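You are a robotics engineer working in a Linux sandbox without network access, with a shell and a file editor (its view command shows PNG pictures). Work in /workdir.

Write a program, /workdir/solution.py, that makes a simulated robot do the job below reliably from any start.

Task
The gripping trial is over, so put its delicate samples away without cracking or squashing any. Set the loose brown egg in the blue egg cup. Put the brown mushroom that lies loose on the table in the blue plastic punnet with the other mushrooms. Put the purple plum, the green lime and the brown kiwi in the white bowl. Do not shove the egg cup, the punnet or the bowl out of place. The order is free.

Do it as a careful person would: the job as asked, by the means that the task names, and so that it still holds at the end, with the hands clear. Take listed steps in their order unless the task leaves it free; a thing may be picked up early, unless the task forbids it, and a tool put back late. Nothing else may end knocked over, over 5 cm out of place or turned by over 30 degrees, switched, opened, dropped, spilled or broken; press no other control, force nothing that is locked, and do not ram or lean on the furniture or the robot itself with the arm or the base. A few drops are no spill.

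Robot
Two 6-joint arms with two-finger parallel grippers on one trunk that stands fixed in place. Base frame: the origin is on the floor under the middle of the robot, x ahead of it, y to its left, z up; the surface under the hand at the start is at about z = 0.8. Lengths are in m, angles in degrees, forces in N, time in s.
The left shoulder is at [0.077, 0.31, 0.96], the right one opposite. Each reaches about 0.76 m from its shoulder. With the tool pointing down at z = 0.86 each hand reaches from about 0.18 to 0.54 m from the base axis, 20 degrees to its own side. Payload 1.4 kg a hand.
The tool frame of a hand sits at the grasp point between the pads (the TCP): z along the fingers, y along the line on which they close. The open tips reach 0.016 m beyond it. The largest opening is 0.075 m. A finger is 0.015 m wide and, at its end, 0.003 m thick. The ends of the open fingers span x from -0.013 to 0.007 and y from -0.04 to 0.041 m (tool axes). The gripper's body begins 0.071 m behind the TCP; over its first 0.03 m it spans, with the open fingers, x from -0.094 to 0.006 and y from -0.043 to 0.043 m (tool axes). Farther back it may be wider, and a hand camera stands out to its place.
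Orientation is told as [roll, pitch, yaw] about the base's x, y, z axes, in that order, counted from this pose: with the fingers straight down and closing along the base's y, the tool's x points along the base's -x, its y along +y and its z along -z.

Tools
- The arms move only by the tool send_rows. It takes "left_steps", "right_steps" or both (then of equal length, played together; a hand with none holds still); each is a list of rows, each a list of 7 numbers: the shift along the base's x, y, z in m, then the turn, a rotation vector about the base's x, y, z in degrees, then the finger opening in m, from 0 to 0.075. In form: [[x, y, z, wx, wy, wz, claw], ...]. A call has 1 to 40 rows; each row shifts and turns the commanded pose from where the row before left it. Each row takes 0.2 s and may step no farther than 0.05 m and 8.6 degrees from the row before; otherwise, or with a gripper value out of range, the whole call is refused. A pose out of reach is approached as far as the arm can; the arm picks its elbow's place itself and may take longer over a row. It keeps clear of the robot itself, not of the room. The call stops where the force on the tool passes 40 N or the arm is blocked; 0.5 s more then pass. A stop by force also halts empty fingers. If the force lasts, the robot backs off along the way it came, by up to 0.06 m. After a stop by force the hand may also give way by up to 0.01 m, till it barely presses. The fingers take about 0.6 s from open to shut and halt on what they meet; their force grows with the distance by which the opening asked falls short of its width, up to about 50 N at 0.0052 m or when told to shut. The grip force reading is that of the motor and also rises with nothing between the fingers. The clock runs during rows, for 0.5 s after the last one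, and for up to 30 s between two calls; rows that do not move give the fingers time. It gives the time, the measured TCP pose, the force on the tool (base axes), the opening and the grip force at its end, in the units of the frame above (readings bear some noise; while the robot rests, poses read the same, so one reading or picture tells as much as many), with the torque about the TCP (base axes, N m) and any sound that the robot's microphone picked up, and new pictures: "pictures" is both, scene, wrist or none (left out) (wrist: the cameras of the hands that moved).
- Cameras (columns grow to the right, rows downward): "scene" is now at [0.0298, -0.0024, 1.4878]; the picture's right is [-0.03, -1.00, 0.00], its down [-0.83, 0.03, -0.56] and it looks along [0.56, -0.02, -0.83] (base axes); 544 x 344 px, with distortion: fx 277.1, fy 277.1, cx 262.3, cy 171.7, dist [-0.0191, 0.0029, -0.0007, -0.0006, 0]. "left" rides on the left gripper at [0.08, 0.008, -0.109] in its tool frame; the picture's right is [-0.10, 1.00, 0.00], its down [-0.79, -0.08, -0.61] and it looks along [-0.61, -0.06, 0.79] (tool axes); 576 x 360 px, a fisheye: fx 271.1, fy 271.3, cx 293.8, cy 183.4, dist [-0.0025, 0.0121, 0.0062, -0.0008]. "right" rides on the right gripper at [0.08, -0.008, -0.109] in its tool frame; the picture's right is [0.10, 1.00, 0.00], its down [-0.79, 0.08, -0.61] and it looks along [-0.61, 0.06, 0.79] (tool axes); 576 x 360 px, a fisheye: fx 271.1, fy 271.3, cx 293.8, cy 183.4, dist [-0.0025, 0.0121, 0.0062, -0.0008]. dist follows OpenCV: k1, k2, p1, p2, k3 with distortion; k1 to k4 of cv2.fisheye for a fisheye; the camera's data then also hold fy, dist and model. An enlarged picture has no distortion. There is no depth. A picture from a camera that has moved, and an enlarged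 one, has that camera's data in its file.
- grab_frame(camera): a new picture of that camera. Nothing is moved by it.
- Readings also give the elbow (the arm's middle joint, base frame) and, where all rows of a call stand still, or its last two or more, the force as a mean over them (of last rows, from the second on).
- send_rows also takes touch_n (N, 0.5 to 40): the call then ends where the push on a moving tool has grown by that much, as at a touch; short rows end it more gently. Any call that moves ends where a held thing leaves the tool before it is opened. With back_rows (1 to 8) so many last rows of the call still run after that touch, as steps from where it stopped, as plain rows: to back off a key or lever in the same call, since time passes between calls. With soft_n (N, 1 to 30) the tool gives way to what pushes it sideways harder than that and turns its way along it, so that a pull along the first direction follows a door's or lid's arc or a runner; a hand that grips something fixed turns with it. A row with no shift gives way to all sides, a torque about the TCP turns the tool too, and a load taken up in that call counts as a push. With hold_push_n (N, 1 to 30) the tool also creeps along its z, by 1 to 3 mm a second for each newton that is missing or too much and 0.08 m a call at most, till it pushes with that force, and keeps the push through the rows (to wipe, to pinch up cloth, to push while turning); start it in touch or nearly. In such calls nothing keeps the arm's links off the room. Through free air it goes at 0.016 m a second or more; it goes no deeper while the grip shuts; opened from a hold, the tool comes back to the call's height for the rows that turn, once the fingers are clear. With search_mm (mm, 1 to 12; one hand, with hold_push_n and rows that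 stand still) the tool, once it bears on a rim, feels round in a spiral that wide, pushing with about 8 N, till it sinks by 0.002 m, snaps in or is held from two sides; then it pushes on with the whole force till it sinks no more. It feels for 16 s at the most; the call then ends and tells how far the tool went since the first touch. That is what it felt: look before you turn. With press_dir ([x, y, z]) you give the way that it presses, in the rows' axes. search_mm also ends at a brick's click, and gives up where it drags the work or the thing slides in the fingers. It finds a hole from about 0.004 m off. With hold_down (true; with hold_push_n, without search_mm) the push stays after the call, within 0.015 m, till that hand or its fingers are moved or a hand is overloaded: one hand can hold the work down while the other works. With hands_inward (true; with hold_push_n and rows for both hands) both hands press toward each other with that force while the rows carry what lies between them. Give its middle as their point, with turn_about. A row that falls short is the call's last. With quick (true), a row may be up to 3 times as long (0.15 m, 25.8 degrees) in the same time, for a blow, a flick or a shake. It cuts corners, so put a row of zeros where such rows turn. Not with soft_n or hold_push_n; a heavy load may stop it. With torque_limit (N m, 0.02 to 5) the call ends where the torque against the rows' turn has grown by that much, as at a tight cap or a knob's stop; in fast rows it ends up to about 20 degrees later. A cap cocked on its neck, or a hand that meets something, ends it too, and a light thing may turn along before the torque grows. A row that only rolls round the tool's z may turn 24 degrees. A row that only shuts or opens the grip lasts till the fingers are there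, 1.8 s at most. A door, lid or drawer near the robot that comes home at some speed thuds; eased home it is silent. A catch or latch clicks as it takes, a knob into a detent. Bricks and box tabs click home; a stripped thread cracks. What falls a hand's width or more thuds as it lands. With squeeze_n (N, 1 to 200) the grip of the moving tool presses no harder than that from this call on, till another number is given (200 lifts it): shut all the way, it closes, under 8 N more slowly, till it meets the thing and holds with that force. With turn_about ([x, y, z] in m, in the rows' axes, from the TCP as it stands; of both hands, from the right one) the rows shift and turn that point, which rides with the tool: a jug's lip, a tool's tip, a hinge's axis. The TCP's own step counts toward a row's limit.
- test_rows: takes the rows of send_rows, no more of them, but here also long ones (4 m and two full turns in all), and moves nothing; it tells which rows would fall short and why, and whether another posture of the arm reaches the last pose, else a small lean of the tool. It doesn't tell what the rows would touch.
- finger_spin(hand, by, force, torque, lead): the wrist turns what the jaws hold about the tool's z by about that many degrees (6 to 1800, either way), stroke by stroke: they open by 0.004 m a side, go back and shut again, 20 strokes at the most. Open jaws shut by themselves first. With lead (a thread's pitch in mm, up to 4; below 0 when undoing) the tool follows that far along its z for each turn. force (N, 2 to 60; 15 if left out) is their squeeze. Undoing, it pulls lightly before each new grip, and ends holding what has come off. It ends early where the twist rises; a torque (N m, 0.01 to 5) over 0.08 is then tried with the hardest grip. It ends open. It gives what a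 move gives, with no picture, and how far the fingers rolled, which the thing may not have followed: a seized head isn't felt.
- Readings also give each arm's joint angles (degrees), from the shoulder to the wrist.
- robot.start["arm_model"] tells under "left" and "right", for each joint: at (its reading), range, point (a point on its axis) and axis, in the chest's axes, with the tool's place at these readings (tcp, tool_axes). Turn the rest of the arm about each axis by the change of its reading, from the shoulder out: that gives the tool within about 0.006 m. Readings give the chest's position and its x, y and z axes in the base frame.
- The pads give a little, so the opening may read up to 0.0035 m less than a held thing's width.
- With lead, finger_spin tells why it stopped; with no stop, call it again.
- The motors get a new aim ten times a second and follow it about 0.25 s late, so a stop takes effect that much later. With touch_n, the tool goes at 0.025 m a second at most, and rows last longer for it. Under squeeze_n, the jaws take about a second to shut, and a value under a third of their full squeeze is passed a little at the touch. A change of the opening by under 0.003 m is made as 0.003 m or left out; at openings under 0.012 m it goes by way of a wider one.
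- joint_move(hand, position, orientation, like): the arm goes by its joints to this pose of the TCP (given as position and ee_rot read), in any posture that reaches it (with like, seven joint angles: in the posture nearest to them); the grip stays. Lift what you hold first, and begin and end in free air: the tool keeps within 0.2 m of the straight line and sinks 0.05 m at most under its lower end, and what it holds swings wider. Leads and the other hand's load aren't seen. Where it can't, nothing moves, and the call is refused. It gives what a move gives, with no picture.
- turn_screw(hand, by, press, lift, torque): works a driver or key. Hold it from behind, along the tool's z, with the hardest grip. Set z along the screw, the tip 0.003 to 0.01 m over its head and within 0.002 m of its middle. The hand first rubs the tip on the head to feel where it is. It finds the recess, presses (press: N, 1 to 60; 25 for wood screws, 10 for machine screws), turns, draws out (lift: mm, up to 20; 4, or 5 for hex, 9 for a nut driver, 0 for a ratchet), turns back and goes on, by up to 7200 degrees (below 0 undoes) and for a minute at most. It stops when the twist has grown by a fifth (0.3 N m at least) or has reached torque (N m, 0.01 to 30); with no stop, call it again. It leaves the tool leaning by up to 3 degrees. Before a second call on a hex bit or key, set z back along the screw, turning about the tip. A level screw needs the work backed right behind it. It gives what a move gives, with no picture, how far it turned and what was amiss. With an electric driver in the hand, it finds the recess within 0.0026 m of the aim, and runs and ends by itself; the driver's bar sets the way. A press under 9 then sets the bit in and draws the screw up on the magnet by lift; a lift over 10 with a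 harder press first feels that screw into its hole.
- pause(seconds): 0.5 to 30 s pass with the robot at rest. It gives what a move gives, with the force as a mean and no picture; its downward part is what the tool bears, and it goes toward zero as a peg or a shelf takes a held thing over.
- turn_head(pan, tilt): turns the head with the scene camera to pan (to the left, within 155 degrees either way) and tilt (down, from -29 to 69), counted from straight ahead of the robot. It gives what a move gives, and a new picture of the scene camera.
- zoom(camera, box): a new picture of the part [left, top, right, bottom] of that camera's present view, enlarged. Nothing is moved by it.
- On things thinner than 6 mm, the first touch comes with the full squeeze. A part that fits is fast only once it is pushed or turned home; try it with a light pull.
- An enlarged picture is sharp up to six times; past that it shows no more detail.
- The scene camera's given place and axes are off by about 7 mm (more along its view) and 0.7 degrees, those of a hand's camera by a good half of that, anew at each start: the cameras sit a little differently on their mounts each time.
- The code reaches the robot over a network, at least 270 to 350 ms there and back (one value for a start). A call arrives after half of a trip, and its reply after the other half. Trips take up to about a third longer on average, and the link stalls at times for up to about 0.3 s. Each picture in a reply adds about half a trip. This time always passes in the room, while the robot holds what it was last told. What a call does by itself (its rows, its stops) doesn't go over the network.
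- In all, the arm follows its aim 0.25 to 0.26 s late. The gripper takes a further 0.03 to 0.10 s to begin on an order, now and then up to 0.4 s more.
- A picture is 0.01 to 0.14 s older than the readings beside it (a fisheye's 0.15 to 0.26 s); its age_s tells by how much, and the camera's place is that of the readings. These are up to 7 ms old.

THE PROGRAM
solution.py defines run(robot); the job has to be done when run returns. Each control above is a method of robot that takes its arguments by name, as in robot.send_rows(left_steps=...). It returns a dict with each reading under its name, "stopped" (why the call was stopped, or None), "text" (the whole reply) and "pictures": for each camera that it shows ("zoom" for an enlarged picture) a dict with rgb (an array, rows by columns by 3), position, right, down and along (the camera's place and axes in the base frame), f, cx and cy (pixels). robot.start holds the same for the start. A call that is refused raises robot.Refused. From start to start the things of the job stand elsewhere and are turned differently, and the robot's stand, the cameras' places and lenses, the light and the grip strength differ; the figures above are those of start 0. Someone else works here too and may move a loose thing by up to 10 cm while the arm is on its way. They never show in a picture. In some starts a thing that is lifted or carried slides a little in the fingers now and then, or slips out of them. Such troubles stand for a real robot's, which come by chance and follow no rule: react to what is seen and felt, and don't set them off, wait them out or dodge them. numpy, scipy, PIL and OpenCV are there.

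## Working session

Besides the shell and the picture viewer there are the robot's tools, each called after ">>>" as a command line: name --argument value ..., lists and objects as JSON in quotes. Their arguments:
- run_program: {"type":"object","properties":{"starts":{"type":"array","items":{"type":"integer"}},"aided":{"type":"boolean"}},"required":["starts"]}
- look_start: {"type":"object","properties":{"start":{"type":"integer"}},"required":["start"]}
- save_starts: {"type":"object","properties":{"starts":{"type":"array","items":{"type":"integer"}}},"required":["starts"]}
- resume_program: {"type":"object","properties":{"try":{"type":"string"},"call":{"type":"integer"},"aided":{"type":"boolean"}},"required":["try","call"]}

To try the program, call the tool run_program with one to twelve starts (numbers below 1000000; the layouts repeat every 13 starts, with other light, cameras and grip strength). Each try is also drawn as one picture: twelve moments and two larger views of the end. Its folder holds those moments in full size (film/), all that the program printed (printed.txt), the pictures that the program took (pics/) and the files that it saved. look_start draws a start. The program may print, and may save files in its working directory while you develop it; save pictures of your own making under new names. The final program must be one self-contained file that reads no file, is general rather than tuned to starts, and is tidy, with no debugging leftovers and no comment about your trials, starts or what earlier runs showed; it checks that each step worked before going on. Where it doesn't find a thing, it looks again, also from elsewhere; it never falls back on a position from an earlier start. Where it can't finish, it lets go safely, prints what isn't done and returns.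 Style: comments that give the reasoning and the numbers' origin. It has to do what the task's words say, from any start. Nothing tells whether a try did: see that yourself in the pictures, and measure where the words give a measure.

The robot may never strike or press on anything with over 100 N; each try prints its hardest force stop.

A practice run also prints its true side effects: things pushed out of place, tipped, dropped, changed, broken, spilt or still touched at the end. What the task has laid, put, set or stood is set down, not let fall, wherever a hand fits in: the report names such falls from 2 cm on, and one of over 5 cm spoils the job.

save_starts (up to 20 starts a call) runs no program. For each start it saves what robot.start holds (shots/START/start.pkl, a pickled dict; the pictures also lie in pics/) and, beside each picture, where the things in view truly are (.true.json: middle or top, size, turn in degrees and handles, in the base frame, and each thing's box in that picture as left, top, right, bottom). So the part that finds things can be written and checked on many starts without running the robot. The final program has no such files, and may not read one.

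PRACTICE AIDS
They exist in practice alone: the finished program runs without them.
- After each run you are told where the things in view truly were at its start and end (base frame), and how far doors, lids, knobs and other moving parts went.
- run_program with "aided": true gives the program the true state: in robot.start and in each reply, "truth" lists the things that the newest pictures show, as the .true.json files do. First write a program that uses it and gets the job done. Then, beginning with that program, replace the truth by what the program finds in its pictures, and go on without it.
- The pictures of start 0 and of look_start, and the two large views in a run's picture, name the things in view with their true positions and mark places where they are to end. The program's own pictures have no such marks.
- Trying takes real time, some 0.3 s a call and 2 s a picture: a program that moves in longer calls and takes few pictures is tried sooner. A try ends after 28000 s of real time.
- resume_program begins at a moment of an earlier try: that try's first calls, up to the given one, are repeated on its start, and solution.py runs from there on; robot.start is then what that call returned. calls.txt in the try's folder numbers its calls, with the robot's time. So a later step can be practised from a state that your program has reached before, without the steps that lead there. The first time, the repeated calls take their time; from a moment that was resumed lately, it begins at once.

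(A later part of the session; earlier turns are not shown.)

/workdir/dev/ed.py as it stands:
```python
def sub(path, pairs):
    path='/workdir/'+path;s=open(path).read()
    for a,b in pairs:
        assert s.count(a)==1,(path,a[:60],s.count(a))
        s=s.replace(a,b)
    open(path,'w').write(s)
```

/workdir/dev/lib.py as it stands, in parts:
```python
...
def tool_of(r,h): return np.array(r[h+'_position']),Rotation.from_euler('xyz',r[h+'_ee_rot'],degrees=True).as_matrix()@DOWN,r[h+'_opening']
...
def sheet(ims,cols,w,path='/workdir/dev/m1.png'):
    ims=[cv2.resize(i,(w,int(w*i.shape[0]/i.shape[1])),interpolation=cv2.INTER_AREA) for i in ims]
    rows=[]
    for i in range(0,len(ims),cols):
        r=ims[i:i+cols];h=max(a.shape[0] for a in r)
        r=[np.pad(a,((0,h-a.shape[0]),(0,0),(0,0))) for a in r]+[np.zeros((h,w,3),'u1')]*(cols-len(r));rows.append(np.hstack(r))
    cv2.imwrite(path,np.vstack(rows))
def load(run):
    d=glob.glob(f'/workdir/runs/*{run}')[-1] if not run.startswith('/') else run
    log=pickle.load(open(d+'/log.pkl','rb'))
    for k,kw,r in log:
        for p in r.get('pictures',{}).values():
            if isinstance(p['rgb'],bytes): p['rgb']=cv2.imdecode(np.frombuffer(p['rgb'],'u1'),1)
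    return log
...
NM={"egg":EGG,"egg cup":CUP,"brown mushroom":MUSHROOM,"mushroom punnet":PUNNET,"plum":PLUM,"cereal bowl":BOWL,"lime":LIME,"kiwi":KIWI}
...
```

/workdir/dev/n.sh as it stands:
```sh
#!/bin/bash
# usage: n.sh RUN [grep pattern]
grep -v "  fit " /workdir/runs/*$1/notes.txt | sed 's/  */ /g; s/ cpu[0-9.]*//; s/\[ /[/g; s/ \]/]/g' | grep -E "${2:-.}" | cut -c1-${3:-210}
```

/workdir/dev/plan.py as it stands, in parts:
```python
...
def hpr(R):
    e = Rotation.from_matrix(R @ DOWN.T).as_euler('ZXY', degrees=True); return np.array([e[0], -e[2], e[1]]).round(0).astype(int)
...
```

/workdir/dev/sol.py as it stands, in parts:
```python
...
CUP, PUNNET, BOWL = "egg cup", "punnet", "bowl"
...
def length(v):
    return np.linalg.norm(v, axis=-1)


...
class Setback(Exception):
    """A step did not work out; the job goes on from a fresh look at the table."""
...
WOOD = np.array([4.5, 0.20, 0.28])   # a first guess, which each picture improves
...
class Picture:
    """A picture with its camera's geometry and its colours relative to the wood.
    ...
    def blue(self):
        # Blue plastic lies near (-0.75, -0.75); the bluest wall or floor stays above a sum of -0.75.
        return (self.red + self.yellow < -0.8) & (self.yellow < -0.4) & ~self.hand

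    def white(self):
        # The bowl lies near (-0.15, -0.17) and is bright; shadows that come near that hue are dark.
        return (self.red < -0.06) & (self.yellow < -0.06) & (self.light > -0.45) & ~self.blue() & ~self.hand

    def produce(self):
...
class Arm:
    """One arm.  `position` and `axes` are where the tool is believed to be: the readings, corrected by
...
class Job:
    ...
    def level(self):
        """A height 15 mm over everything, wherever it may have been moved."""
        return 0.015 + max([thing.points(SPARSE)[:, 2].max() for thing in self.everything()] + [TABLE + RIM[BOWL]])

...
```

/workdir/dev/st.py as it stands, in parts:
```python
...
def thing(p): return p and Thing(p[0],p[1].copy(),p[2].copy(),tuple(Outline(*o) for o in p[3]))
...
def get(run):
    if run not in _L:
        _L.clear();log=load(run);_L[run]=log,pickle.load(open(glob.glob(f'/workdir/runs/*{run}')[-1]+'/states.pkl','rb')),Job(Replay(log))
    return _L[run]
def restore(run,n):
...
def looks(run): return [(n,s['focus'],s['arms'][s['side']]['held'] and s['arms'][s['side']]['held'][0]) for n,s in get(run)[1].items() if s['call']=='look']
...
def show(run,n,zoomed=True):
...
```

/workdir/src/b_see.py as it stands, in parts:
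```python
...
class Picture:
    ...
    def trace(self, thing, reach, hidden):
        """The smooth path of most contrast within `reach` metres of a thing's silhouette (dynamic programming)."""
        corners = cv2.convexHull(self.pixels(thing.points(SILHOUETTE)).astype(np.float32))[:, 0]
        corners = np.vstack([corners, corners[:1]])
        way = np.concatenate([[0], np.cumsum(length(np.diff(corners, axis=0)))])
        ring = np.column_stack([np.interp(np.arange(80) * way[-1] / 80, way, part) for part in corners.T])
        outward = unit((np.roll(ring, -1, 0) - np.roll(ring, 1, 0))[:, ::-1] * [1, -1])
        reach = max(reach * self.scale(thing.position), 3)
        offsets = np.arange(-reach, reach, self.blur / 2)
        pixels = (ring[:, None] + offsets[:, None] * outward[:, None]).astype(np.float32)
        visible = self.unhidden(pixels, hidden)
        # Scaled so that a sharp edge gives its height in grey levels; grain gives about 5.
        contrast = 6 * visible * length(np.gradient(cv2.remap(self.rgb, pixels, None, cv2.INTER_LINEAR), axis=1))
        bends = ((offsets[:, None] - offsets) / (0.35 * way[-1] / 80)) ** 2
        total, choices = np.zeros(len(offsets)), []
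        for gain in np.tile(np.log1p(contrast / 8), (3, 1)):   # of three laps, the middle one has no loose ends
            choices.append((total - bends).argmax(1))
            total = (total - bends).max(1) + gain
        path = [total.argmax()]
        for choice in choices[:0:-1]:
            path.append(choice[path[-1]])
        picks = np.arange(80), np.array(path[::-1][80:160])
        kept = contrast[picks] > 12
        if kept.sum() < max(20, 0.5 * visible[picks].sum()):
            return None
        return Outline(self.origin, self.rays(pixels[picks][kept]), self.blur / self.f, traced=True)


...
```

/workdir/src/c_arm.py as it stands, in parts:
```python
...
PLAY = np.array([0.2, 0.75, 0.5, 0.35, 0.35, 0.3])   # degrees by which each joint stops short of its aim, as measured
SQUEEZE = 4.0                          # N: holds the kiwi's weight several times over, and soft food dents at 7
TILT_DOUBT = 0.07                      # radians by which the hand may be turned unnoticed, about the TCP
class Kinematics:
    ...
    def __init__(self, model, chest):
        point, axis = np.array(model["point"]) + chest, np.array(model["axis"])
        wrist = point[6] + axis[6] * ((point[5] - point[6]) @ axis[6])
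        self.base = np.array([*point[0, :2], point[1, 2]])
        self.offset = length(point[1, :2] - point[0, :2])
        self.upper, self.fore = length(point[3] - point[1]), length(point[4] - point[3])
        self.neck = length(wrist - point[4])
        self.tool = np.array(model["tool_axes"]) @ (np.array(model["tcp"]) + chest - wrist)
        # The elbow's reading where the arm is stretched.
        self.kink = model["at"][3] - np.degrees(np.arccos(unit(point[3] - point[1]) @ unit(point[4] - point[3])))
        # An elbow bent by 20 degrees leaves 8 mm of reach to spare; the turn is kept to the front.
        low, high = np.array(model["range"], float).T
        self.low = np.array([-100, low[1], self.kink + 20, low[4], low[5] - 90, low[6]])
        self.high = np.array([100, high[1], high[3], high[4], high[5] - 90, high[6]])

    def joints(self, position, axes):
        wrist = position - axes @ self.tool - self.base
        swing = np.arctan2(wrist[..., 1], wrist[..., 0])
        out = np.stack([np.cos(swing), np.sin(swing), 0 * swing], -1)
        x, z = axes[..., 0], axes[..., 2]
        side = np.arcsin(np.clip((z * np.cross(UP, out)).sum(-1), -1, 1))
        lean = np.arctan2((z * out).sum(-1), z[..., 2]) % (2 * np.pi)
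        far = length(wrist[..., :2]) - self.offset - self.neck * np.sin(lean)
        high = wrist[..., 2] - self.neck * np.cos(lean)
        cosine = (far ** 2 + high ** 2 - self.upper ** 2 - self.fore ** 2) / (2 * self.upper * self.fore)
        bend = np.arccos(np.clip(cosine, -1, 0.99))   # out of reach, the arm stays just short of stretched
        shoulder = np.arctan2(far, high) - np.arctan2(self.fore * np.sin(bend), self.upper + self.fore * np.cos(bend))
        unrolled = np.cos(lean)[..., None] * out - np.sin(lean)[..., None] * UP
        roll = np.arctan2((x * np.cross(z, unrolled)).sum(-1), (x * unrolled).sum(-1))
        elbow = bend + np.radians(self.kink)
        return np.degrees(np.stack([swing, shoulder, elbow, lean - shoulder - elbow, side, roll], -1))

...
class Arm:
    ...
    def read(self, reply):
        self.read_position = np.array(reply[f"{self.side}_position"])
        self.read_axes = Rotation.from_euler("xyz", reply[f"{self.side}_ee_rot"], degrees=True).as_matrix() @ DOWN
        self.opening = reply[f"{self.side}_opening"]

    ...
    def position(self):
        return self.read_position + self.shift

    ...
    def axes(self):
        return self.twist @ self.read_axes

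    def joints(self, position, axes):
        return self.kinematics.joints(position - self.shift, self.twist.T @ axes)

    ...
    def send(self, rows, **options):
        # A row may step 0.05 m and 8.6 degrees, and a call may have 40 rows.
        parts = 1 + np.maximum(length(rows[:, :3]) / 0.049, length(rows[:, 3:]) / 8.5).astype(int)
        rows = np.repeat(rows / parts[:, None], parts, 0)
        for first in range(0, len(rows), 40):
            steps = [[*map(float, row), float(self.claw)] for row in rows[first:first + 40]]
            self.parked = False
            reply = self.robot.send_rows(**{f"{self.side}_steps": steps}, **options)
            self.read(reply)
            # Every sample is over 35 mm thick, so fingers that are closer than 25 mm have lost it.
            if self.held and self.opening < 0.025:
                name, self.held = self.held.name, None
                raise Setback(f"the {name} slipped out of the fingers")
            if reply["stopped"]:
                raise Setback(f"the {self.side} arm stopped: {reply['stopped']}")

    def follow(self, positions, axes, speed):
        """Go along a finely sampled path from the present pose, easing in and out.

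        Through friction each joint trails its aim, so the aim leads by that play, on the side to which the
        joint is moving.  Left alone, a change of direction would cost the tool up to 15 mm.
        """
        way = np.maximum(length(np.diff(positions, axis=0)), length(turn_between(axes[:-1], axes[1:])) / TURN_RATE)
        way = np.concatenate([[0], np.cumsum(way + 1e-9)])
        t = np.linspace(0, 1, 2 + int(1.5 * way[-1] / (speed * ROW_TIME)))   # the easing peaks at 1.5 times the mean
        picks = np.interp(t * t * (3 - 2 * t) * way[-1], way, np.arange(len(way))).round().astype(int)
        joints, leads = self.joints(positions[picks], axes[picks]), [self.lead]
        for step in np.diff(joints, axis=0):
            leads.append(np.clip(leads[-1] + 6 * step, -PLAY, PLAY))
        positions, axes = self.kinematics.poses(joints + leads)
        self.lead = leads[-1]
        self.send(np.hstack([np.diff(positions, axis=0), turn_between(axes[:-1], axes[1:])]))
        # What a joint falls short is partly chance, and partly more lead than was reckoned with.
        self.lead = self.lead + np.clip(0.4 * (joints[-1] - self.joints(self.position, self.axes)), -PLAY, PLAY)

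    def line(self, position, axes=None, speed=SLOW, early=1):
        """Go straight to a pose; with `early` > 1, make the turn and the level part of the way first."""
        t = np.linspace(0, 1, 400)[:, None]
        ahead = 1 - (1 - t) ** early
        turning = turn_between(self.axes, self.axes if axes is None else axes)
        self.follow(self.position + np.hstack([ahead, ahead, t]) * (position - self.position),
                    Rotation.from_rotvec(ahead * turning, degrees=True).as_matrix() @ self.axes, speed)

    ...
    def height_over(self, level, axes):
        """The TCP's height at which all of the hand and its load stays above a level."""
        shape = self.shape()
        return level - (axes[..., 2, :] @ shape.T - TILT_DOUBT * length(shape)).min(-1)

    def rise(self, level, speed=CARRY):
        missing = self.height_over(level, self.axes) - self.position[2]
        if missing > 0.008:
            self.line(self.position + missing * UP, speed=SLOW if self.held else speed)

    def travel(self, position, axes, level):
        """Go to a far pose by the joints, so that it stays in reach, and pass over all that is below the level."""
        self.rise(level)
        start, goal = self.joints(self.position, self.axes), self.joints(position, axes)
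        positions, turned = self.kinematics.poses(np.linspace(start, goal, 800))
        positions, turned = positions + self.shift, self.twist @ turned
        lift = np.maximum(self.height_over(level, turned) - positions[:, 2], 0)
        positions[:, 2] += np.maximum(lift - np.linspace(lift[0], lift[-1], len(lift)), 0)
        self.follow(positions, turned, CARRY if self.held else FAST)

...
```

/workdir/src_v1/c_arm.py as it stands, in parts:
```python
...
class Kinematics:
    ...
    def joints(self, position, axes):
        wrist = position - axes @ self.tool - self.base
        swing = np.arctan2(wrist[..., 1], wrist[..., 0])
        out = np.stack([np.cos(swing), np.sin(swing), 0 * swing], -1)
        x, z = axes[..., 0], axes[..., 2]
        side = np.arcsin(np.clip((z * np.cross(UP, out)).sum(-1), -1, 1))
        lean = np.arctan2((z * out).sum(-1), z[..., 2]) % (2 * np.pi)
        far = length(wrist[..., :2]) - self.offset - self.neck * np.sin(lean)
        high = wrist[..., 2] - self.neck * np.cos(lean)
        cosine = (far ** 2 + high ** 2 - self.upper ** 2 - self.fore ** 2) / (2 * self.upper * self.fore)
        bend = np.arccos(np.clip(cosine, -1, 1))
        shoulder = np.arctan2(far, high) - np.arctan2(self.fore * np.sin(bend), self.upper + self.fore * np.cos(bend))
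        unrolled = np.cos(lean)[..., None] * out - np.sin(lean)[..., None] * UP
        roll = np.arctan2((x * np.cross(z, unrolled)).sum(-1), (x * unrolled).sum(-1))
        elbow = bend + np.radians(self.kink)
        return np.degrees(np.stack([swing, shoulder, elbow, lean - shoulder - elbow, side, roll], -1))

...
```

```bash
cd /workdir/dev; python - <<'EOF'
from ed import sub
sub('src/c_arm.py',[
("""        # An elbow bent by 20 degrees leaves 8 mm of reach to spare; the turn is kept to the front.
        low, high = np.array(model["range"], float).T
        self.low = np.array([-100, low[1], self.kink + 20, low[4], low[5] - 90, low[6]])
""","""        # The turn is kept to the front.
        low, high = np.array(model["range"], float).T
        self.low = np.array([-100, low[1], self.kink + LEAST_BEND, low[4], low[5] - 90, low[6]])
"""),
("""    def joints(self, position, axes):
        wrist =""","""    def joints(self, position, axes, drawn_in=False):
        \"\"\"Angles in degrees; `drawn_in` takes too far a pose towards the shoulder, at its own height.\"\"\"
        wrist ="""),
("""        cosine = (far""","""        if drawn_in:
            span = self.upper ** 2 + self.fore ** 2 + 2 * self.upper * self.fore * np.cos(np.radians(self.low[2] - self.kink))
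            far = np.minimum(far, np.sqrt(np.maximum(span - high ** 2, 0)))
        cosine = (far"""),
("np.clip(cosine, -1, 0.99))   # out of reach, the arm stays just short of stretched","np.clip(cosine, -1, 1))"),
("""    def joints(self, position, axes):
        return self.kinematics.joints(position - self.shift, self.twist.T @ axes)""","""    def joints(self, position, axes, drawn_in=False):
        return self.kinematics.joints(position - self.shift, self.twist.T @ axes, drawn_in)"""),
("""        joints, leads = self.joints(positions[picks], axes[picks]), [self.lead]
""","""        joints, leads = self.joints(positions[picks], axes[picks], drawn_in=True), [self.lead]
        joints[0] = self.joints(self.position, self.axes)
"""),
("self.joints(self.position, self.axes), self.joints(position, axes)\n","self.joints(self.position, self.axes), self.joints(position, axes, drawn_in=True)\n"),
("""            if reply["stopped"]:
""","""            if reply["stopped"]:
                self.lead = np.zeros(6)   # a stop puts the aim on the reading
                if "force" in reply["stopped"]:   # in case that it was the friction
                    self.kinematics.low[2] = min(self.kinematics.low[2] + 5, self.kinematics.kink + LEAST_BEND + 15)
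"""),
("""SQUEEZE = 4.0 ""","""LEAST_BEND = 24   # degrees, costing 12 mm of reach: at a straighter elbow, friction can read as a force over 40 N
SQUEEZE = 4.0 """),
])
EOF
cd ..; dev/n.sh 013_start17 . 190 | sed -n '/mushroom.*plum.*punnet/,$p' | grep -v "^#[0-9]* ! " | head -40
```

```text
#135 t=259 SURVEY done ['kiwi', 'lime', 'mushroom', 'plum'] {'punnet': 6, 'bowl': 3, 'egg cup': 0}
 cost left egg 9.5
 cost right egg inf
#139 t=265 look left egg at[359.9 424.5 923.4][11. 44. -1.] shift[-11.4 1.8 -0.6] twist[-0.9 -0.1 2.8] h179/d9 err[-7.9 3.3 1.4]
#143 t=271 look left egg at[397.5 442.2 858.4][5. 44. 0.] shift[-10.3 2.6 1.2] twist[-0.7 0.2 2.7] h179/d13 err[-9.1 2.4 -0.1]
#144 t=277 ARRIVED egg at[395.3 439.6 821.2][0. 45. -0.]
#147 TOOK egg opening 0.0416 held [-3.1 0. 5.5]
#151 t=297 look left egg cup at[372.4 428.4 954.3][115. -51. -0.] shift[-15.6 2.3 6.8] twist[1.6 0.7 0.1] h0/d-0 err[-9.9 0.5 -0.1] held[-6.6 0.1 4.5] err[-14.9 4. 10.3]
#154 t=301 look left egg cup at[424. 347.5 902.9][119. -53. 1.] shift[-12.9 2.6 7.9] twist[2.1 1. 0.4] h0/d-0 err[-10.2 0. -0.2] held[-7.5 -0.1 5.4] err[-13. 3.6 9.6]
 !! step the left hand does not get to its place
#163 t=327 look left None at[404.5 538.8 914.6][-55. 35. -1.] shift[-18.4 15.8 7.8] twist[1.5 1.7 1.2] held[-6.1 -1.1 5.5] err[-15.8 13.4 10.5]
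#167 t=332 look left None at[426.2 508.3 855.9][-56. 35. 1.] shift[-18.5 18.3 6.1] twist[2. 0.9 1.3] held[-5.8 -1.5 5.] err[-15.8 15.2 9.2]
#169 t=337 ARRIVED None at[427.3 507.5 829.4][-56. 35. 0.]
 release [430.3 500.4 828.7] h121/d6 err[-16.7 15.4 7.7] true [447. 485. 821.] 92
#176 t=350 SURVEY done ['kiwi', 'lime', 'mushroom', 'plum'] {'punnet': 6, 'bowl': 3, 'egg cup': 0}
 egg cup [427.7 349. 800.] h0/d-0 err[-9.3 2. -0.]
 egg [435.3 477. 820.7] h-83/d12 err[-9.7 -11. 1.7]
 cost left egg 9.0
 cost right egg inf
#180 t=357 look left egg at[440.2 477.8 914.5][100. -17. -0.] shift[-11.3 4.9 2.2] twist[0.6 -0.1 1.8] h-64/d33 err[-9.9 0.4 7.]
#184 t=363 look left egg at[432.7 492.9 864.8][110. -10. -0.] shift[-12. 5. 4.4] twist[0.4 -0.2 1.7] h118/d12 err[-12.3 6.1 2.5]
#188 t=369 look left egg at[436.6 489.2 860.7][115. 5. -0.] shift[-11.7 6.6 2.2] twist[0.4 -0.3 1.7] h119/d12 err[-13.7 5.1 3.]
#192 t=374 look left egg at[433. 484.5 861.9][115. 15. 0.] shift[-11.8 6.8 2.] twist[0.4 -0.3 1.6] h119/d13 err[-13.6 5.1 2.8]
#193 t=380 ARRIVED egg at[436.1 485.5 827.4][115. 15. -0.]
#196 TOOK egg opening 0.0424 held [-8.1 0. 5.6]
#199 t=394 look left egg cup at[442.1 430.4 954.8][116. -55. 3.] shift[-9.2 -1.1 1.] twist[1.7 2.6 0.1] h0/d-0 err[-11.3 0.8 -0.] held[-9. 0.7 5.3] err[-9.3 2.6 5.5]
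#202 t=398 look left egg cup at[424.5 348.8 900.8][118. -57. -1.] shift[-10.9 -0.5 1.3] twist[2.4 1.9 0.5] h0/d-0 err[-9.6 0.9 -0.] held[-9.1 0.8 6.5] err[-11.8 1. 5.6]
#206 t=405 ARRIVED egg cup at[429.2 349.8 884.6][119. -63. -0.]
 release [429.4 347.9 873.5] h-123/d87 err[-11.6 1.9 3.5] true [441. 346. 870.] 176
#213 inspect egg cup head 1 0.99 egg[0. 0. 68.]err[0. 1. 9.]
#213 t=418 SURVEY done ['egg', 'kiwi', 'lime', 'mushroom', 'plum'] {'punnet': 6, 'bowl': 3, 'egg cup': 1}
real 905
```

```bash
cd /workdir/dev; cat > rows.py <<'EOF'
from lib import *
from plan import hpr
log=load(sys.argv[1]);T={}
for n,(k,kw,r) in enumerate(log):
    T.update({NM[t['name']]:t for t in r.get('truth') or [] if t['name'] in NM and t['centre'][0]<.95})
    if int(sys.argv[2])<=n<=int(sys.argv[3]) and k=='send_rows':
        s='left' if 'left_steps' in kw else 'right'
        P,A,o=tool_of(r,s);rows=np.array(kw[s+'_steps']);print(n,len(rows),(rows[:,:3].sum(0)*1000).round(),(P*1000).round(),hpr(A),o,np.round(r[s+'_ft_force']),np.round(r[s+'_joint angles']),(r['stopped'] or '')[11:40],*[np.array(T[x]['centre'])*1000 for x in sys.argv[4:]])
EOF
python rows.py 013_start17 148 161 egg 'egg cup'; python - <<'EOF'
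from st import *
ims=[]
for n,f,h in [l for l in looks('013_start17') if l[1]==CUP]: ims+=show('013_start17',n)
sheet(ims,4,290)
EOF
```

```text
148 40 [-25. -23.  17.] [382. 415. 947.] [105 -46 -13] 0.0416 [-3. -5. -0.] [-44.  31.   0.  94.  74.  45.  48.]  [382. 415. 935.] [432. 351. 831.]
149 11 [ 6. 11.  1.] [388. 426. 948.] [115 -53   0] 0.0416 [-2. -3. -0.] [-46.  36.   0.  90.  80.  42.  57.]  [387. 424. 936.] [432. 351. 831.]
152 9 [ 48. -85. -55.] [437. 345. 895.] [118 -56   1] 0.0416 [-2. -2.  3.] [-32.  33.   0. 109.  44.  35.  83.]  [437. 344. 884.] [432. 351. 831.]
155 6 [ -4.   6. -23.] [436. 350. 884.] [118 -62  -1] 0.0416 [-1.  1.  5.] [-34.  38.   0. 108.  43.  28.  78.]  [436. 348. 873.] [436. 348. 831.]
156 2 [-2. -1. -9.] [436. 350. 883.] [119 -64  -1] 0.0416 [-3. -2.  7.] [-34.  39.   0. 109.  42.  26.  78.]  [437. 347. 873.] [436. 347. 831.]
157 2 [-2.  0. -8.] [436. 350. 882.] [119 -66  -1] 0.0416 [-1.  1.  8.] [-34.  40.   0. 109.  41.  25.  78.]  [437. 347. 874.] [437. 347. 831.]
158 2 [-1. -1. -7.] [436. 350. 882.] [119 -67  -1] 0.0416 [-2.  0. 11.] [-34.  40.   0. 110.  40.  23.  78.]  [437. 347. 874.] [437. 346. 831.]
159 13 [ 4.  3. 96.] [432. 350. 937.] [118 -62  -1] 0.0416 [-0.  1. -3.] [-34.  30.   0. 107.  53.  28.  78.]  [432. 348. 926.] [437. 347. 831.]
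160 40 [-29. 101. -35.] [404. 449. 908.] [-10  28 -36] 0.0413 [-3. -4. -0.] [-38.  36.   0.  81.  69.  46. -42.]  [409. 447. 903.] [437. 347. 831.]
161 24 [19. 73. -2.] [423. 523. 907.] [-56  37  -1] 0.0413 [-4. -4. -2.] [-40.  39.   0.  70.  76.  53. -98.]  [424. 518. 903.] [437. 347. 831.]
```

View /workdir/dev/m1.png

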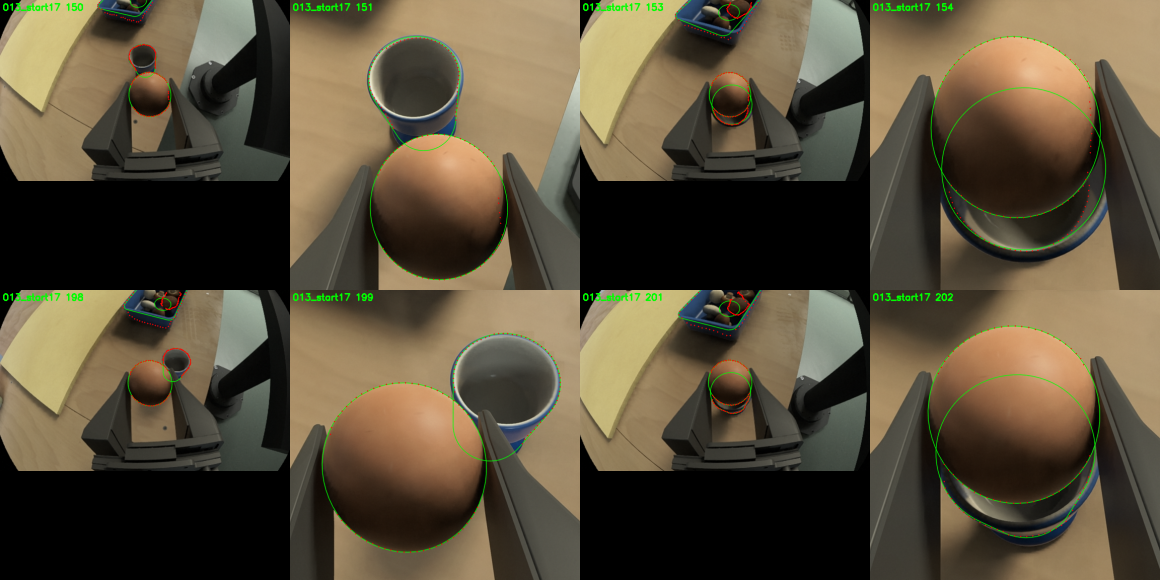

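```bash
cd /workdir/dev; R="012_start11 012_start12 012_start14 012_start16 013_start13 013_start15 013_start17 013_start18 013_start19 013_start20 013_start21 013_start22 013_start23 013_start27 013_start29"; echo $R > R.txt; cat ev.py
```

```text
from st import *
from collections import defaultdict
E=defaultdict(list)
if 'off' in sys.argv: sol.sharpened=lambda p,t,o,a:o
_s=sol.sharpened;LAST={}
def sh(p,t,o,a):
    r=_s(p,t,o,a);LAST[t.name]=('T' if r and r.traced else 'c' if r else '-')+str(len(r.rays) if r else '');return r
sol.sharpened=sh
for run in [a for a in sys.argv[1:] if 'start' in a]:
    for n,focus,held in looks(run):
        if not focus: continue
        job,arm,_=restore(run,n);LAST.clear()
        try: job.look(arm,focus)
        except Setback as e: print(run,n,e,LAST);continue
        for name,v in LAST.items(): E['tr '+name+('H' if name==held else '')].append(v[0]=='T')
        if held:
            h=arm.held.out_of(arm.position,arm.axes);e=((h.position-job.truth[held].position)-(job.things[focus].position-job.truth[focus].position))*1000
            f=unit(arm.axes[:,2]*[1,1,0]-arm.axes[:,0]*[1,1,0]*.7);e=np.array([e@f,e@np.cross(UP,f),e[2]])
            E[held].append(e)
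            if 'v' in sys.argv or length(e)>(12 if held==MUSHROOM else 8): print(run,n,held,e,LAST,'held',arm.held.position*1000)
for k,v in sorted(E.items()): print(k,len(v),np.mean(v,0).round(2),'' if k[:2]=='tr' else np.std(v,0),end='; ' if k[:2]=='tr' else '\n')
```

```bash
cd /workdir; dev/n.sh 013_start22 . 190 | sed -n '/mushroom.*plum.*punnet/,$p' | grep -v "^#[0-9]* ! [at]\|cost\|!!" | head -24; dev/n.sh 013_start27 . 190 | sed -n '/kiwi.*lime.*plum.*punnet/,$p' | grep -v "^#[0-9]* ! [at]\|cost\|vacancy head bowl" | head -60
```

```text
#114 t=233 SURVEY done ['kiwi', 'lime', 'mushroom', 'plum'] {'punnet': 7, 'bowl': 3, 'egg cup': 0}
#117 ! look the egg is not where it was
#120 t=253 SURVEY done ['kiwi', 'lime', 'mushroom', 'plum'] {'punnet': 7, 'bowl': 3, 'egg cup': 0}
#123 ! look the egg is not where it was
#126 t=273 SURVEY done ['kiwi', 'lime', 'mushroom', 'plum'] {'punnet': 7, 'bowl': 3, 'egg cup': 0}
 egg [469.4 286.6 820.7] h-110/d10 err[7.4 -0.4 1.7]
#129 ! look the egg is not where it was
#132 t=293 SURVEY done ['kiwi', 'lime', 'mushroom', 'plum'] {'punnet': 7, 'bowl': 3, 'egg cup': 0}
#135 ! look the egg is not where it was
#138 t=314 SURVEY done ['kiwi', 'lime', 'mushroom', 'plum'] {'punnet': 7, 'bowl': 3, 'egg cup': 0}
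 egg [469.4 286.7 820.7] h-111/d11 err[7.4 -0.3 1.7]
#142 t=324 look left egg at[476. 312.9 925.6][-100. 31. -0.] shift[11.2 1.3 -4.] twist[0.2 2.6 -3.8] h-110/d15 err[9.1 18.5 -0.4]
#146 t=330 look left egg at[469.8 313.4 858.8][-105. 24. -0.] shift[10.3 5. -3.1] twist[1.2 2.8 -3.7] h-113/d13 err[10. 9.7 0.3]
#147 t=336 ARRIVED egg at[473. 304.7 823.7][-105. 20. -0.]
#150 TOOK egg opening 0.0413 held [-6.8 0. 5.1]
#153 t=350 look left egg cup at[443.8 334.1 953.9][-92. -55. -3.] shift[13.5 4. 3.8] twist[3.1 4.6 -4.1] h0/d-0 err[10.3 12.3 -0.] held[-8.8 -0. 8.4] err[7.2 3.1 3.9]
#156 t=354 look left egg cup at[430.2 427.6 901.7][-91. -54. 0.] shift[15. 6.2 3.8] twist[3.1 4.5 -4.1] h0/d-0 err[9.4 10.6 -0.] held[-8.8 0.3 8.7] err[9.6 9.4 6.4]
#160 t=360 ARRIVED egg cup at[425.5 425. 881.][-92. -57. 0.]
 release [425.9 427.4 868.9] h-158/d84 err[8.9 8.4 4.9] true [417. 419. 864.] 171
#167 inspect egg cup head 1 1.0 egg[0. 0. 68.]err[0. 1. 7.]
#167 t=373 SURVEY done ['egg', 'kiwi', 'lime', 'mushroom', 'plum'] {'punnet': 7, 'bowl': 3, 'egg cup': 1}
 egg cup [426.7 418.8 800.] h0/d-0 err[9.7 0.8 0.]
real 793
#99 t=163 SURVEY done ['kiwi', 'lime', 'plum'] {'punnet': 5, 'bowl': 3, 'egg cup': 0}
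#103 t=171 look left mushroom at[559.9 42.6 909.6][-14. 35. -0.] shift[17.4 14.7 -4.1] twist[-0.4 0.1 0.9] h-0/d3 err[15.9 12.9 -0.3]
#106 ! look the mushroom is not where it was
 !! step the mushroom is not where it was
#111 t=186 SURVEY done ['kiwi', 'lime', 'plum'] {'punnet': 5, 'bowl': 3, 'egg cup': 0}
 mushroom [514.1 -13.2 821.6] h179/d50 err[12.1 11.8 -1.2]
#115 t=195 look left mushroom at[494.4 -11.4 916.4][-10. 26. -0.] shift[17.4 13.6 -5.2] twist[-0.1 0.3 0.9] h176/d53 err[12.7 14. 0.5]
#119 t=199 look left mushroom at[511. -10. 860.3][-10. 25. 0.] shift[18.2 13. -5.1] twist[-0.1 0.4 0.9] h175/d55 err[11.6 14.7 -0.4]
#120 t=203 ARRIVED mushroom at[507.8 -9.5 827.3][-10. 25. 0.]
#123 TOOK mushroom opening 0.0466 held [-5.3 0. 4.5]
 !! step the left arm stopped: stopped in row 7 (left hand): the held thing left the tool; the commanded pose is now the measured one
 !! step the mushroom slipped out of the fingers
#129 t=225 SURVEY done ['kiwi', 'lime', 'plum'] {'punnet': 5, 'bowl': 3, 'egg cup': 0}
 mushroom [567.7 17.4 821.6] h-134/d63 err[12.7 14.4 -1.2]
#133 t=232 look left egg at[584.9 256. 919.][-19. 27. -1.] shift[11.1 13.7 -1.7] twist[-0.9 -0.3 1.6] h-20/d11 err[13. 13.8 1.3]
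#137 t=237 look left egg at[609.7 253.6 860.2][-20. 25. 0.] shift[11.8 13.6 -0.5] twist[-0.7 -0.2 1.1] h-20/d9 err[11.4 11.4 0.2]
#138 t=242 ARRIVED egg at[608.4 250.1 822.6][-20. 25. 0.]
#141 TOOK egg opening 0.0409 held [-10.9 0. 4.2]
#145 t=263 look left egg cup at[524.9 425.6 955.8][120. -53. -1.] shift[6.2 13.1 11.2] twist[-0.8 -0.8 0.6] h0/d-0 err[8. 12.6 -0.1] held[-13.9 0.7 2.8] err[4.5 12.6 8.9]
#148 t=267 look left egg cup at[609.5 393.6 899.9][121. -54. 0.] shift[7.4 14.1 10.6] twist[-0.9 -0.8 0.7] h0/d-0 err[7.8 12. -0.1] held[-13.8 0.7 2.3] err[6.7 11.6 8.4]
 !! step the left hand does not get to its place
#157 t=294 look left None at[518.8 300.2 909.3][-93. 15. -2.] shift[8.2 14.5 8.5] twist[-0.5 0.6 1.1] held[-12.6 -1.4 3.5] err[6.7 13.2 10.2]
#160 t=298 look left None at[523. 289.8 856.5][-93. 15. 0.] shift[8. 14.5 8.3] twist[-0.5 0.7 1.1] held[-12.9 -1.6 3.9] err[6.8 12.4 9.1]
#161 t=302 ARRIVED None at[522.1 290.1 829.3][-93. 15. -0.]
 release [519.9 276.7 828.9] h-91/d20 err[6.9 12.7 8.9] true [513. 264. 820.] 105
#168 t=316 SURVEY done ['kiwi', 'lime', 'plum'] {'punnet': 5, 'bowl': 3, 'egg cup': 0}
 egg cup [606.5 400.6 800.] h0/d-0 err[7.5 12.6 -0.]
 egg [521.8 275.8 820.7] h-90/d9 err[7.8 9.8 1.7]
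#172 t=326 look left egg at[523.1 300.6 910.8][-90. 25. 1.] shift[10.6 13.8 4.1] twist[-0.8 -0.2 1.4] h-92/d6 err[3.2 8.5 3.3]
#176 t=331 look left egg at[516. 281.7 860.8][-90. 25. 1.] shift[9.2 12.2 3.2] twist[-0.7 -0.6 1.5] h-93/d8 err[7.6 10.6 3.]
#177 t=336 ARRIVED egg at[521.7 286.2 824.1][-90. 25. -0.]
#180 TOOK egg opening 0.0406 held [-8.6 0. 4.]
#183 t=350 look left egg cup at[558. 321. 941.6][-99. -54. -0.] shift[9.3 8.9 -0.3] twist[0.6 0.2 2.1] h0/d-0 err[7.7 13.6 0.] held[-11.7 -1.9 0.1] err[8.9 4.7 4.]
#186 t=355 look left egg cup at[608.3 416.3 899.4][-100. -54. -1.] shift[9. 12.3 -0.4] twist[0.8 0.2 2.1] h0/d-0 err[8. 11.5 0.] held[-11.6 -2. -0.2] err[8.1 9.8 4.1]
#190 t=361 ARRIVED egg cup at[610.4 407.9 881.4][-100. -57. 0.]
 release [607.4 401.8 871.8] h-84/d87 err[8.4 9.8 2.8] true [599. 392. 869.] 174
#198 inspect egg cup head 1 1.0 egg[0. 0. 68.]err[0. 0. 9.]
#198 t=376 SURVEY done ['egg', 'kiwi', 'lime', 'plum'] {'punnet': 5, 'bowl': 3, 'egg cup': 1}
 punnet [698.8 135.4 800.] h2/d-0 err[11.8 15.4 0.]
#202 t=385 look left mushroom at[544.2 -0. 929.5][29. 50. -1.] shift[14.8 14.7 -2.9] twist[-0.3 1. 0.9] h126/d50 err[11.8 18.7 0.7]
#206 t=392 look left mushroom at[554. 43.9 927.8][-60. 31. 1.] shift[15.5 13.7 -5.] twist[-0.7 -0.1 0.4] h126/d50 err[11.4 18.5 -0.4]
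 vacancy hand bowl 0.11
#210 t=397 look left mushroom at[563.9 27.6 864.3][-60. 30. 1.] shift[16.2 14.9 -5.4] twist[-0.7 -0.3 0.5] h124/d51 err[10.4 17.7 0.6]
#211 t=401 ARRIVED mushroom at[563.8 24.1 829.][-60. 30. 0.]
#214 TOOK mushroom opening 0.0447 held [-2. 0. 4.1]
#217 t=415 look left punnet at[637.5 138.8 927.8][-0. 43. 0.] shift[14.7 10.7 -8.3] twist[-1. 0. 0.] h2/d-0 err[9.4 12.2 0.1] held[-0.5 0.3 6.3] err[7.1 11.1 -7.3]
#220 t=420 look left punnet at[665.6 142.3 868.8][0. 44. 0.] shift[14.5 11.2 -4.5] twist[-0.8 -0.2 0.1] h2/d-0 err[9.2 12. 0.] held[-0.2 -0. 6.8] err[7.5 11.4 -4.8]
#221 t=424 ARRIVED punnet at[665.9 140.6 832.5][0. 44. 0.]
 release [670.7 140.7 827.7] h-172/d72 err[6.7 9.7 -4.1] true [664. 131. 831.8] 64
#228 inspect punnet head 6 False mushroom[-1.7 17.5 19.]err[15.3 10.5 -7.8]
#228 t=437 SURVEY done ['egg', 'kiwi', 'lime', 'mushroom', 'plum'] {'punnet': 6, 'bowl': 3, 'egg cup': 1}
 punnet [699. 135.4 800.] h2/d-0 err[12. 15.4 0.]
real 880
```

```bash
cd /workdir/dev; python - <<'EOF'
from ed import sub
sub('src/b_see.py',[("""        contrast = 6 * visible * length(np.gradient(cv2.remap(self.rgb, pixels, None, cv2.INTER_LINEAR), axis=1))
""","""        slopes = np.gradient(cv2.remap(self.rgb, pixels, None, cv2.INTER_LINEAR), axis=1)
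        contrast = 6 * visible * length(slopes)
        if thing.name in (CUP, PUNNET):   # the blue has to end there, not begin as round the cup's white inside
            contrast *= slopes[..., 0] > slopes[..., 2]
""")])
sub('src/c_arm.py',[("""            if self.held and self.opening < 0.025:
                name, self.held = self.held.name, None
                raise Setback(f"the {name} slipped out of the fingers")
            if reply["stopped"]:
                self.lead = np.zeros(6)   # a stop puts the aim on the reading
                if "force" in reply["stopped"]:   # in case that it was the friction
                    self.kinematics.low[2] = min(self.kinematics.low[2] + 5, self.kinematics.kink + LEAST_BEND + 15)
                raise Setback(f"the {self.side} arm stopped: {reply['stopped']}")
""","""            if self.held and (self.opening < 0.025 or "left the tool" in stop):
                name, self.held = self.held.name, None
                raise Setback(f"the {name} slipped out of the fingers")
            if stop:
                raise Setback(f"the {self.side} arm {stop}")
"""),
("""            self.read(reply)
            # Every""","""            self.read(reply)
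            if stop := reply["stopped"] or "":
                self.lead = np.zeros(6)   # a stop puts the aim on the reading
            if "force" in stop:   # in case it was friction that the arm felt
                self.kinematics.low[2] = min(self.kinematics.low[2] + 5, self.kinematics.kink + LEAST_BEND + 15)
            # Every"""),
("""        missing = self.height_over(level, self.axes) - self.position[2]
        if missing > 0.008:
            self.line(""","""        \"\"\"Go straight up over a level.  After pressing on something, the first try only takes the push off.\"\"\"
        for _ in range(3):
            missing = self.height_over(level, self.axes) - self.position[2]
            if missing < 0.008:
                return
            self.line("""),
])
EOF
python st.py 013_start22:116,141
```

```text
Traceback (most recent call last):
  File "/workdir/dev/st.py", line 51, in <module>
    for n in ns.split(','): ims+=show(run,int(n))
                                 ~~~~^^^^^^^^^^^^
  File "/workdir/dev/st.py", line 35, in show
    job,arm,focus=restore(run,n);log=get(run)[0];SHOW.clear();msg=''
                  ~~~~~~~^^^^^^^
  File "/workdir/dev/st.py", line 18, in restore
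    log,S,job=get(run);s=S[n];job.robot.n0=job.robot.n=n
                         ~^^^
KeyError: 141
```

View /workdir/dev/m1.png

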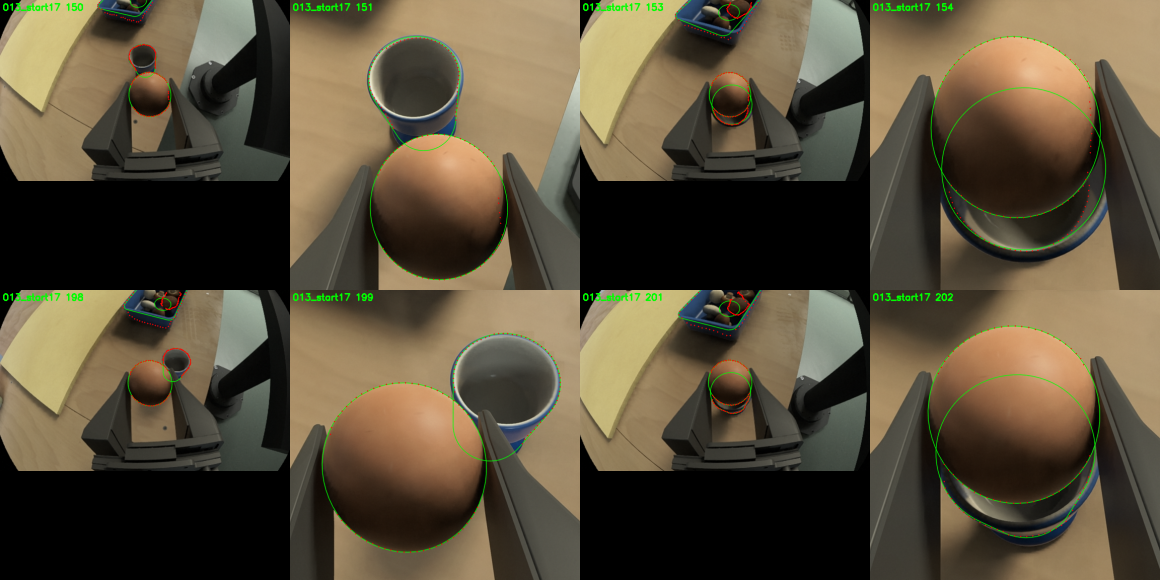

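```bash
cd /workdir/dev; sed -i "s/        for n in ns.split(','): ims+=show(run,int(n))/        for n in ns.split(','): ims+=show(run,max(l[0] for l in looks(run) if l[0]<=int(n)))/" st.py; rm m1.png; python st.py 013_start22:116,141
```

```text
(no output)
```

View /workdir/dev/m1.png

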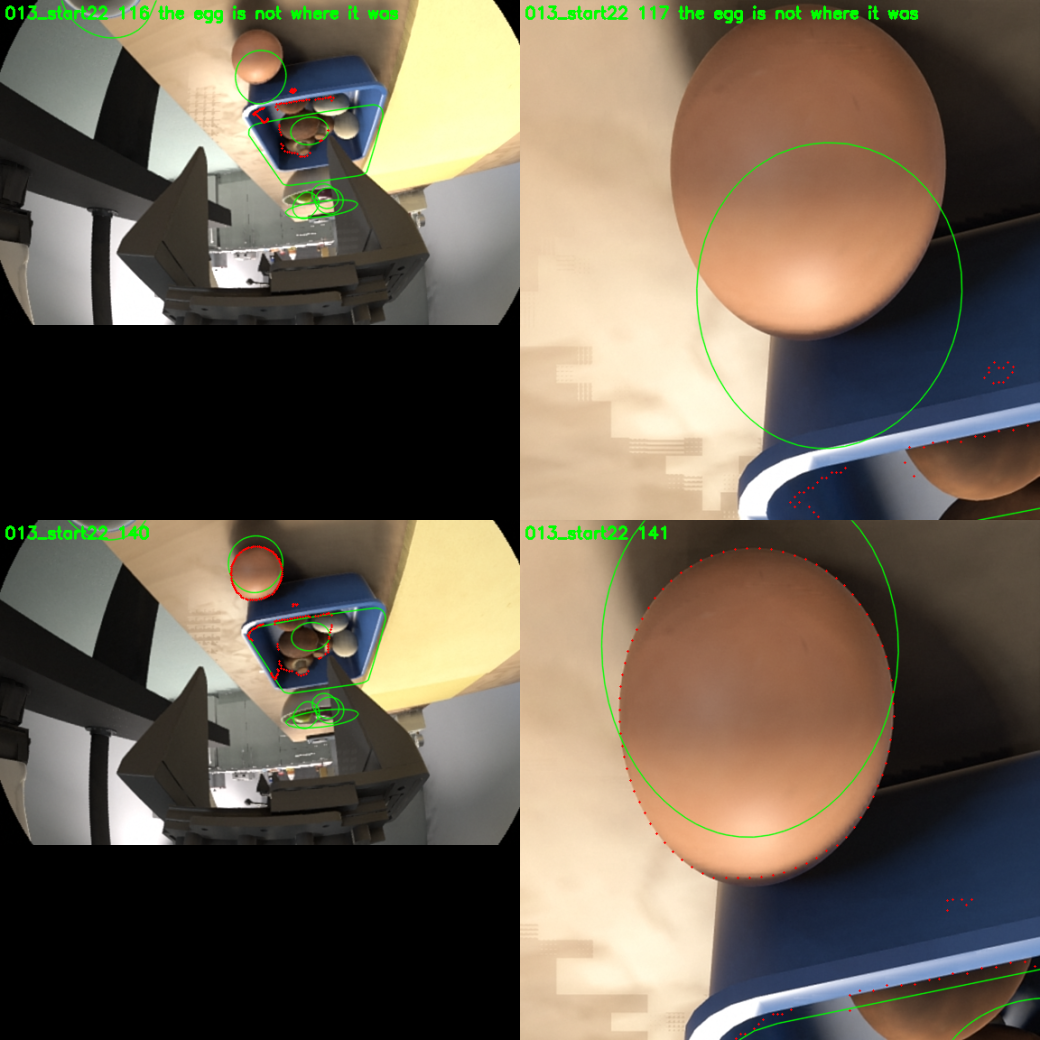

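```bash
cd /workdir/dev; cat > mk.py <<'EOF'
from st import *
ims=[]
for a in sys.argv[1:]:
  run,ns=a.split(':')
  for n in ns.split(','):
    n=max(l[0] for l in looks(run) if l[0]<=int(n));job,arm,f=restore(run,n);d=get(run)[0][n][2]['pictures'][arm.side];p=Picture(d,arm.wood,arm)
    print(run,n,'before',arm.wood.round(2).tolist(),'now',p.wood.round(2).tolist(),'start',Picture(get(run)[0][0][2]['pictures'][arm.side],WOOD,Arm(job.robot,arm.side)).wood.round(2).tolist())
    im=d['rgb'][...,::-1].copy();ims.append(im.copy());im[p.produce()]=(0,0,255);im[p.blue()]=(255,0,0);im[p.white()]=(255,0,255);ims.append(im)
sheet(ims,2,520)
EOF
python mk.py 013_start22:116,141; python - <<'EOF'
from st import *
for run in open('R.txt').read().split():
    S=get(run)[1];W={s:np.array([v['arms'][s]['wood'] for v in S.values()]) for s in('left','right')}
    print(run,*[f"{s[0]} {w[0].round(2).tolist()} {w.min(0).round(2).tolist()}..{w.max(0).round(2).tolist()}" for s,w in W.items()])
EOF
```

```text
013_start22 116 before [4.289999961853027, 0.03999999910593033, 0.03999999910593033] now [5.03000020980835, -0.03999999910593033, 0.05000000074505806] start [5.090000152587891, 0.18000000715255737, 0.27000001072883606]
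013_start22 140 before [4.900000095367432, -0.03999999910593033, 0.05000000074505806] now [4.909999847412109, -0.03999999910593033, 0.05000000074505806] start [5.090000152587891, 0.18000000715255737, 0.27000001072883606]
012_start11 l [4.929999828338623, 0.15000000596046448, 0.23999999463558197] [4.929999828338623, 0.15000000596046448, 0.2199999988079071]..[5.21999979019165, 0.1599999964237213, 0.27000001072883606] r [5.039999961853027, 0.2199999988079071, 0.28999999165534973] [5.039999961853027, 0.20000000298023224, 0.27000001072883606]..[5.320000171661377, 0.2199999988079071, 0.30000001192092896]
012_start12 l [5.300000190734863, 0.2199999988079071, 0.2800000011920929] [5.269999980926514, 0.05999999865889549, 0.23000000417232513]..[5.440000057220459, 0.23999999463558197, 0.3100000023841858] r [5.019999980926514, 0.1899999976158142, 0.2800000011920929] [4.880000114440918, 0.18000000715255737, 0.25999999046325684]..[5.150000095367432, 0.20000000298023224, 0.3100000023841858]
012_start14 l [4.989999771118164, 0.14000000059604645, 0.23000000417232513] [4.989999771118164, 0.12999999523162842, 0.20999999344348907]..[5.130000114440918, 0.15000000596046448, 0.25] r [4.940000057220459, 0.12999999523162842, 0.20000000298023224] [4.820000171661377, 0.11999999731779099, 0.20000000298023224]..[5.199999809265137, 0.14000000059604645, 0.23999999463558197]
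012_start16 l [5.170000076293945, 0.20999999344348907, 0.23999999463558197] [5.170000076293945, 0.1899999976158142, 0.20999999344348907]..[5.329999923706055, 0.20999999344348907, 0.25] r [5.090000152587891, 0.17000000178813934, 0.23000000417232513] [5.090000152587891, 0.05000000074505806, 0.20999999344348907]..[5.449999809265137, 0.1899999976158142, 0.25999999046325684]
013_start13 l [5.059999942779541, 0.11999999731779099, 0.18000000715255737] [5.03000020980835, 0.11999999731779099, 0.18000000715255737]..[5.230000019073486, 0.14000000059604645, 0.20000000298023224] r [5.179999828338623, 0.18000000715255737, 0.23000000417232513] [5.179999828338623, 0.1599999964237213, 0.20000000298023224]..[5.340000152587891, 0.18000000715255737, 0.23999999463558197]
013_start15 l [5.090000152587891, 0.15000000596046448, 0.2199999988079071] [4.800000190734863, 0.14000000059604645, 0.2199999988079071]..[5.090000152587891, 0.17000000178813934, 0.25] r [4.940000057220459, 0.20000000298023224, 0.27000001072883606] [4.940000057220459, 0.1899999976158142, 0.25]..[5.260000228881836, 0.20000000298023224, 0.28999999165534973]
013_start17 l [4.519999980926514, 0.17000000178813934, 0.30000001192092896] [4.519999980926514, 0.14000000059604645, 0.2800000011920929]..[4.889999866485596, 0.17000000178813934, 0.3100000023841858] r [4.789999961853027, 0.18000000715255737, 0.3100000023841858] [4.789999961853027, 0.09000000357627869, 0.30000001192092896]..[5.340000152587891, 0.20000000298023224, 0.4000000059604645]
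013_start18 l [4.789999961853027, 0.17000000178813934, 0.2199999988079071] [4.789999961853027, 0.07000000029802322, 0.2199999988079071]..[5.289999961853027, 0.17000000178813934, 0.3199999928474426] r [4.889999866485596, 0.12999999523162842, 0.20000000298023224] [4.889999866485596, 0.09000000357627869, 0.1899999976158142]..[5.389999866485596, 0.14000000059604645, 0.2199999988079071]
013_start19 l [5.050000190734863, 0.12999999523162842, 0.25999999046325684] [5.019999980926514, 0.12999999523162842, 0.25999999046325684]..[5.150000095367432, 0.14000000059604645, 0.28999999165534973] r [4.889999866485596, 0.17000000178813934, 0.33000001311302185] [4.880000114440918, 0.15000000596046448, 0.28999999165534973]..[5.079999923706055, 0.18000000715255737, 0.3499999940395355]
013_start20 l [4.949999809265137, 0.1599999964237213, 0.2800000011920929] [4.949999809265137, 0.15000000596046448, 0.25]..[5.170000076293945, 0.1599999964237213, 0.28999999165534973] r [5.079999923706055, 0.18000000715255737, 0.27000001072883606] [5.079999923706055, 0.17000000178813934, 0.25999999046325684]..[5.360000133514404, 0.1899999976158142, 0.3100000023841858]
013_start21 l [5.019999980926514, 0.1599999964237213, 0.25999999046325684] [4.880000114440918, 0.07999999821186066, 0.25999999046325684]..[5.28000020980835, 0.1899999976158142, 0.36000001430511475] r [4.920000076293945, 0.18000000715255737, 0.27000001072883606] [4.920000076293945, 0.1599999964237213, 0.23999999463558197]..[5.329999923706055, 0.18000000715255737, 0.28999999165534973]
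013_start22 l [5.090000152587891, 0.18000000715255737, 0.27000001072883606] [4.289999961853027, -0.03999999910593033, 0.03999999910593033]..[5.380000114440918, 0.1899999976158142, 0.27000001072883606] r [4.820000171661377, 0.15000000596046448, 0.25] [4.710000038146973, 0.07000000029802322, 0.25]..[5.179999828338623, 0.1599999964237213, 0.3700000047683716]
013_start23 l [5.110000133514404, 0.25999999046325684, 0.30000001192092896] [5.0, 0.25999999046325684, 0.30000001192092896]..[5.139999866485596, 0.33000001311302185, 0.4000000059604645] r [4.989999771118164, 0.23000000417232513, 0.3199999928474426] [4.710000038146973, 0.23000000417232513, 0.3199999928474426]..[5.019999980926514, 0.25999999046325684, 0.3499999940395355]
013_start27 l [5.03000020980835, 0.1899999976158142, 0.2199999988079071] [4.960000038146973, 0.18000000715255737, 0.20000000298023224]..[5.239999771118164, 0.20000000298023224, 0.25] r [5.03000020980835, 0.17000000178813934, 0.20999999344348907] [4.920000076293945, 0.17000000178813934, 0.20999999344348907]..[5.289999961853027, 0.1899999976158142, 0.25]
013_start29 l [4.71999979019165, 0.15000000596046448, 0.23000000417232513] [4.71999979019165, 0.11999999731779099, 0.18000000715255737]..[5.0, 0.15000000596046448, 0.25] r [5.03000020980835, 0.15000000596046448, 0.2199999988079071] [4.980000019073486, 0.11999999731779099, 0.20999999344348907]..[5.409999847412109, 0.1599999964237213, 0.25]
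```

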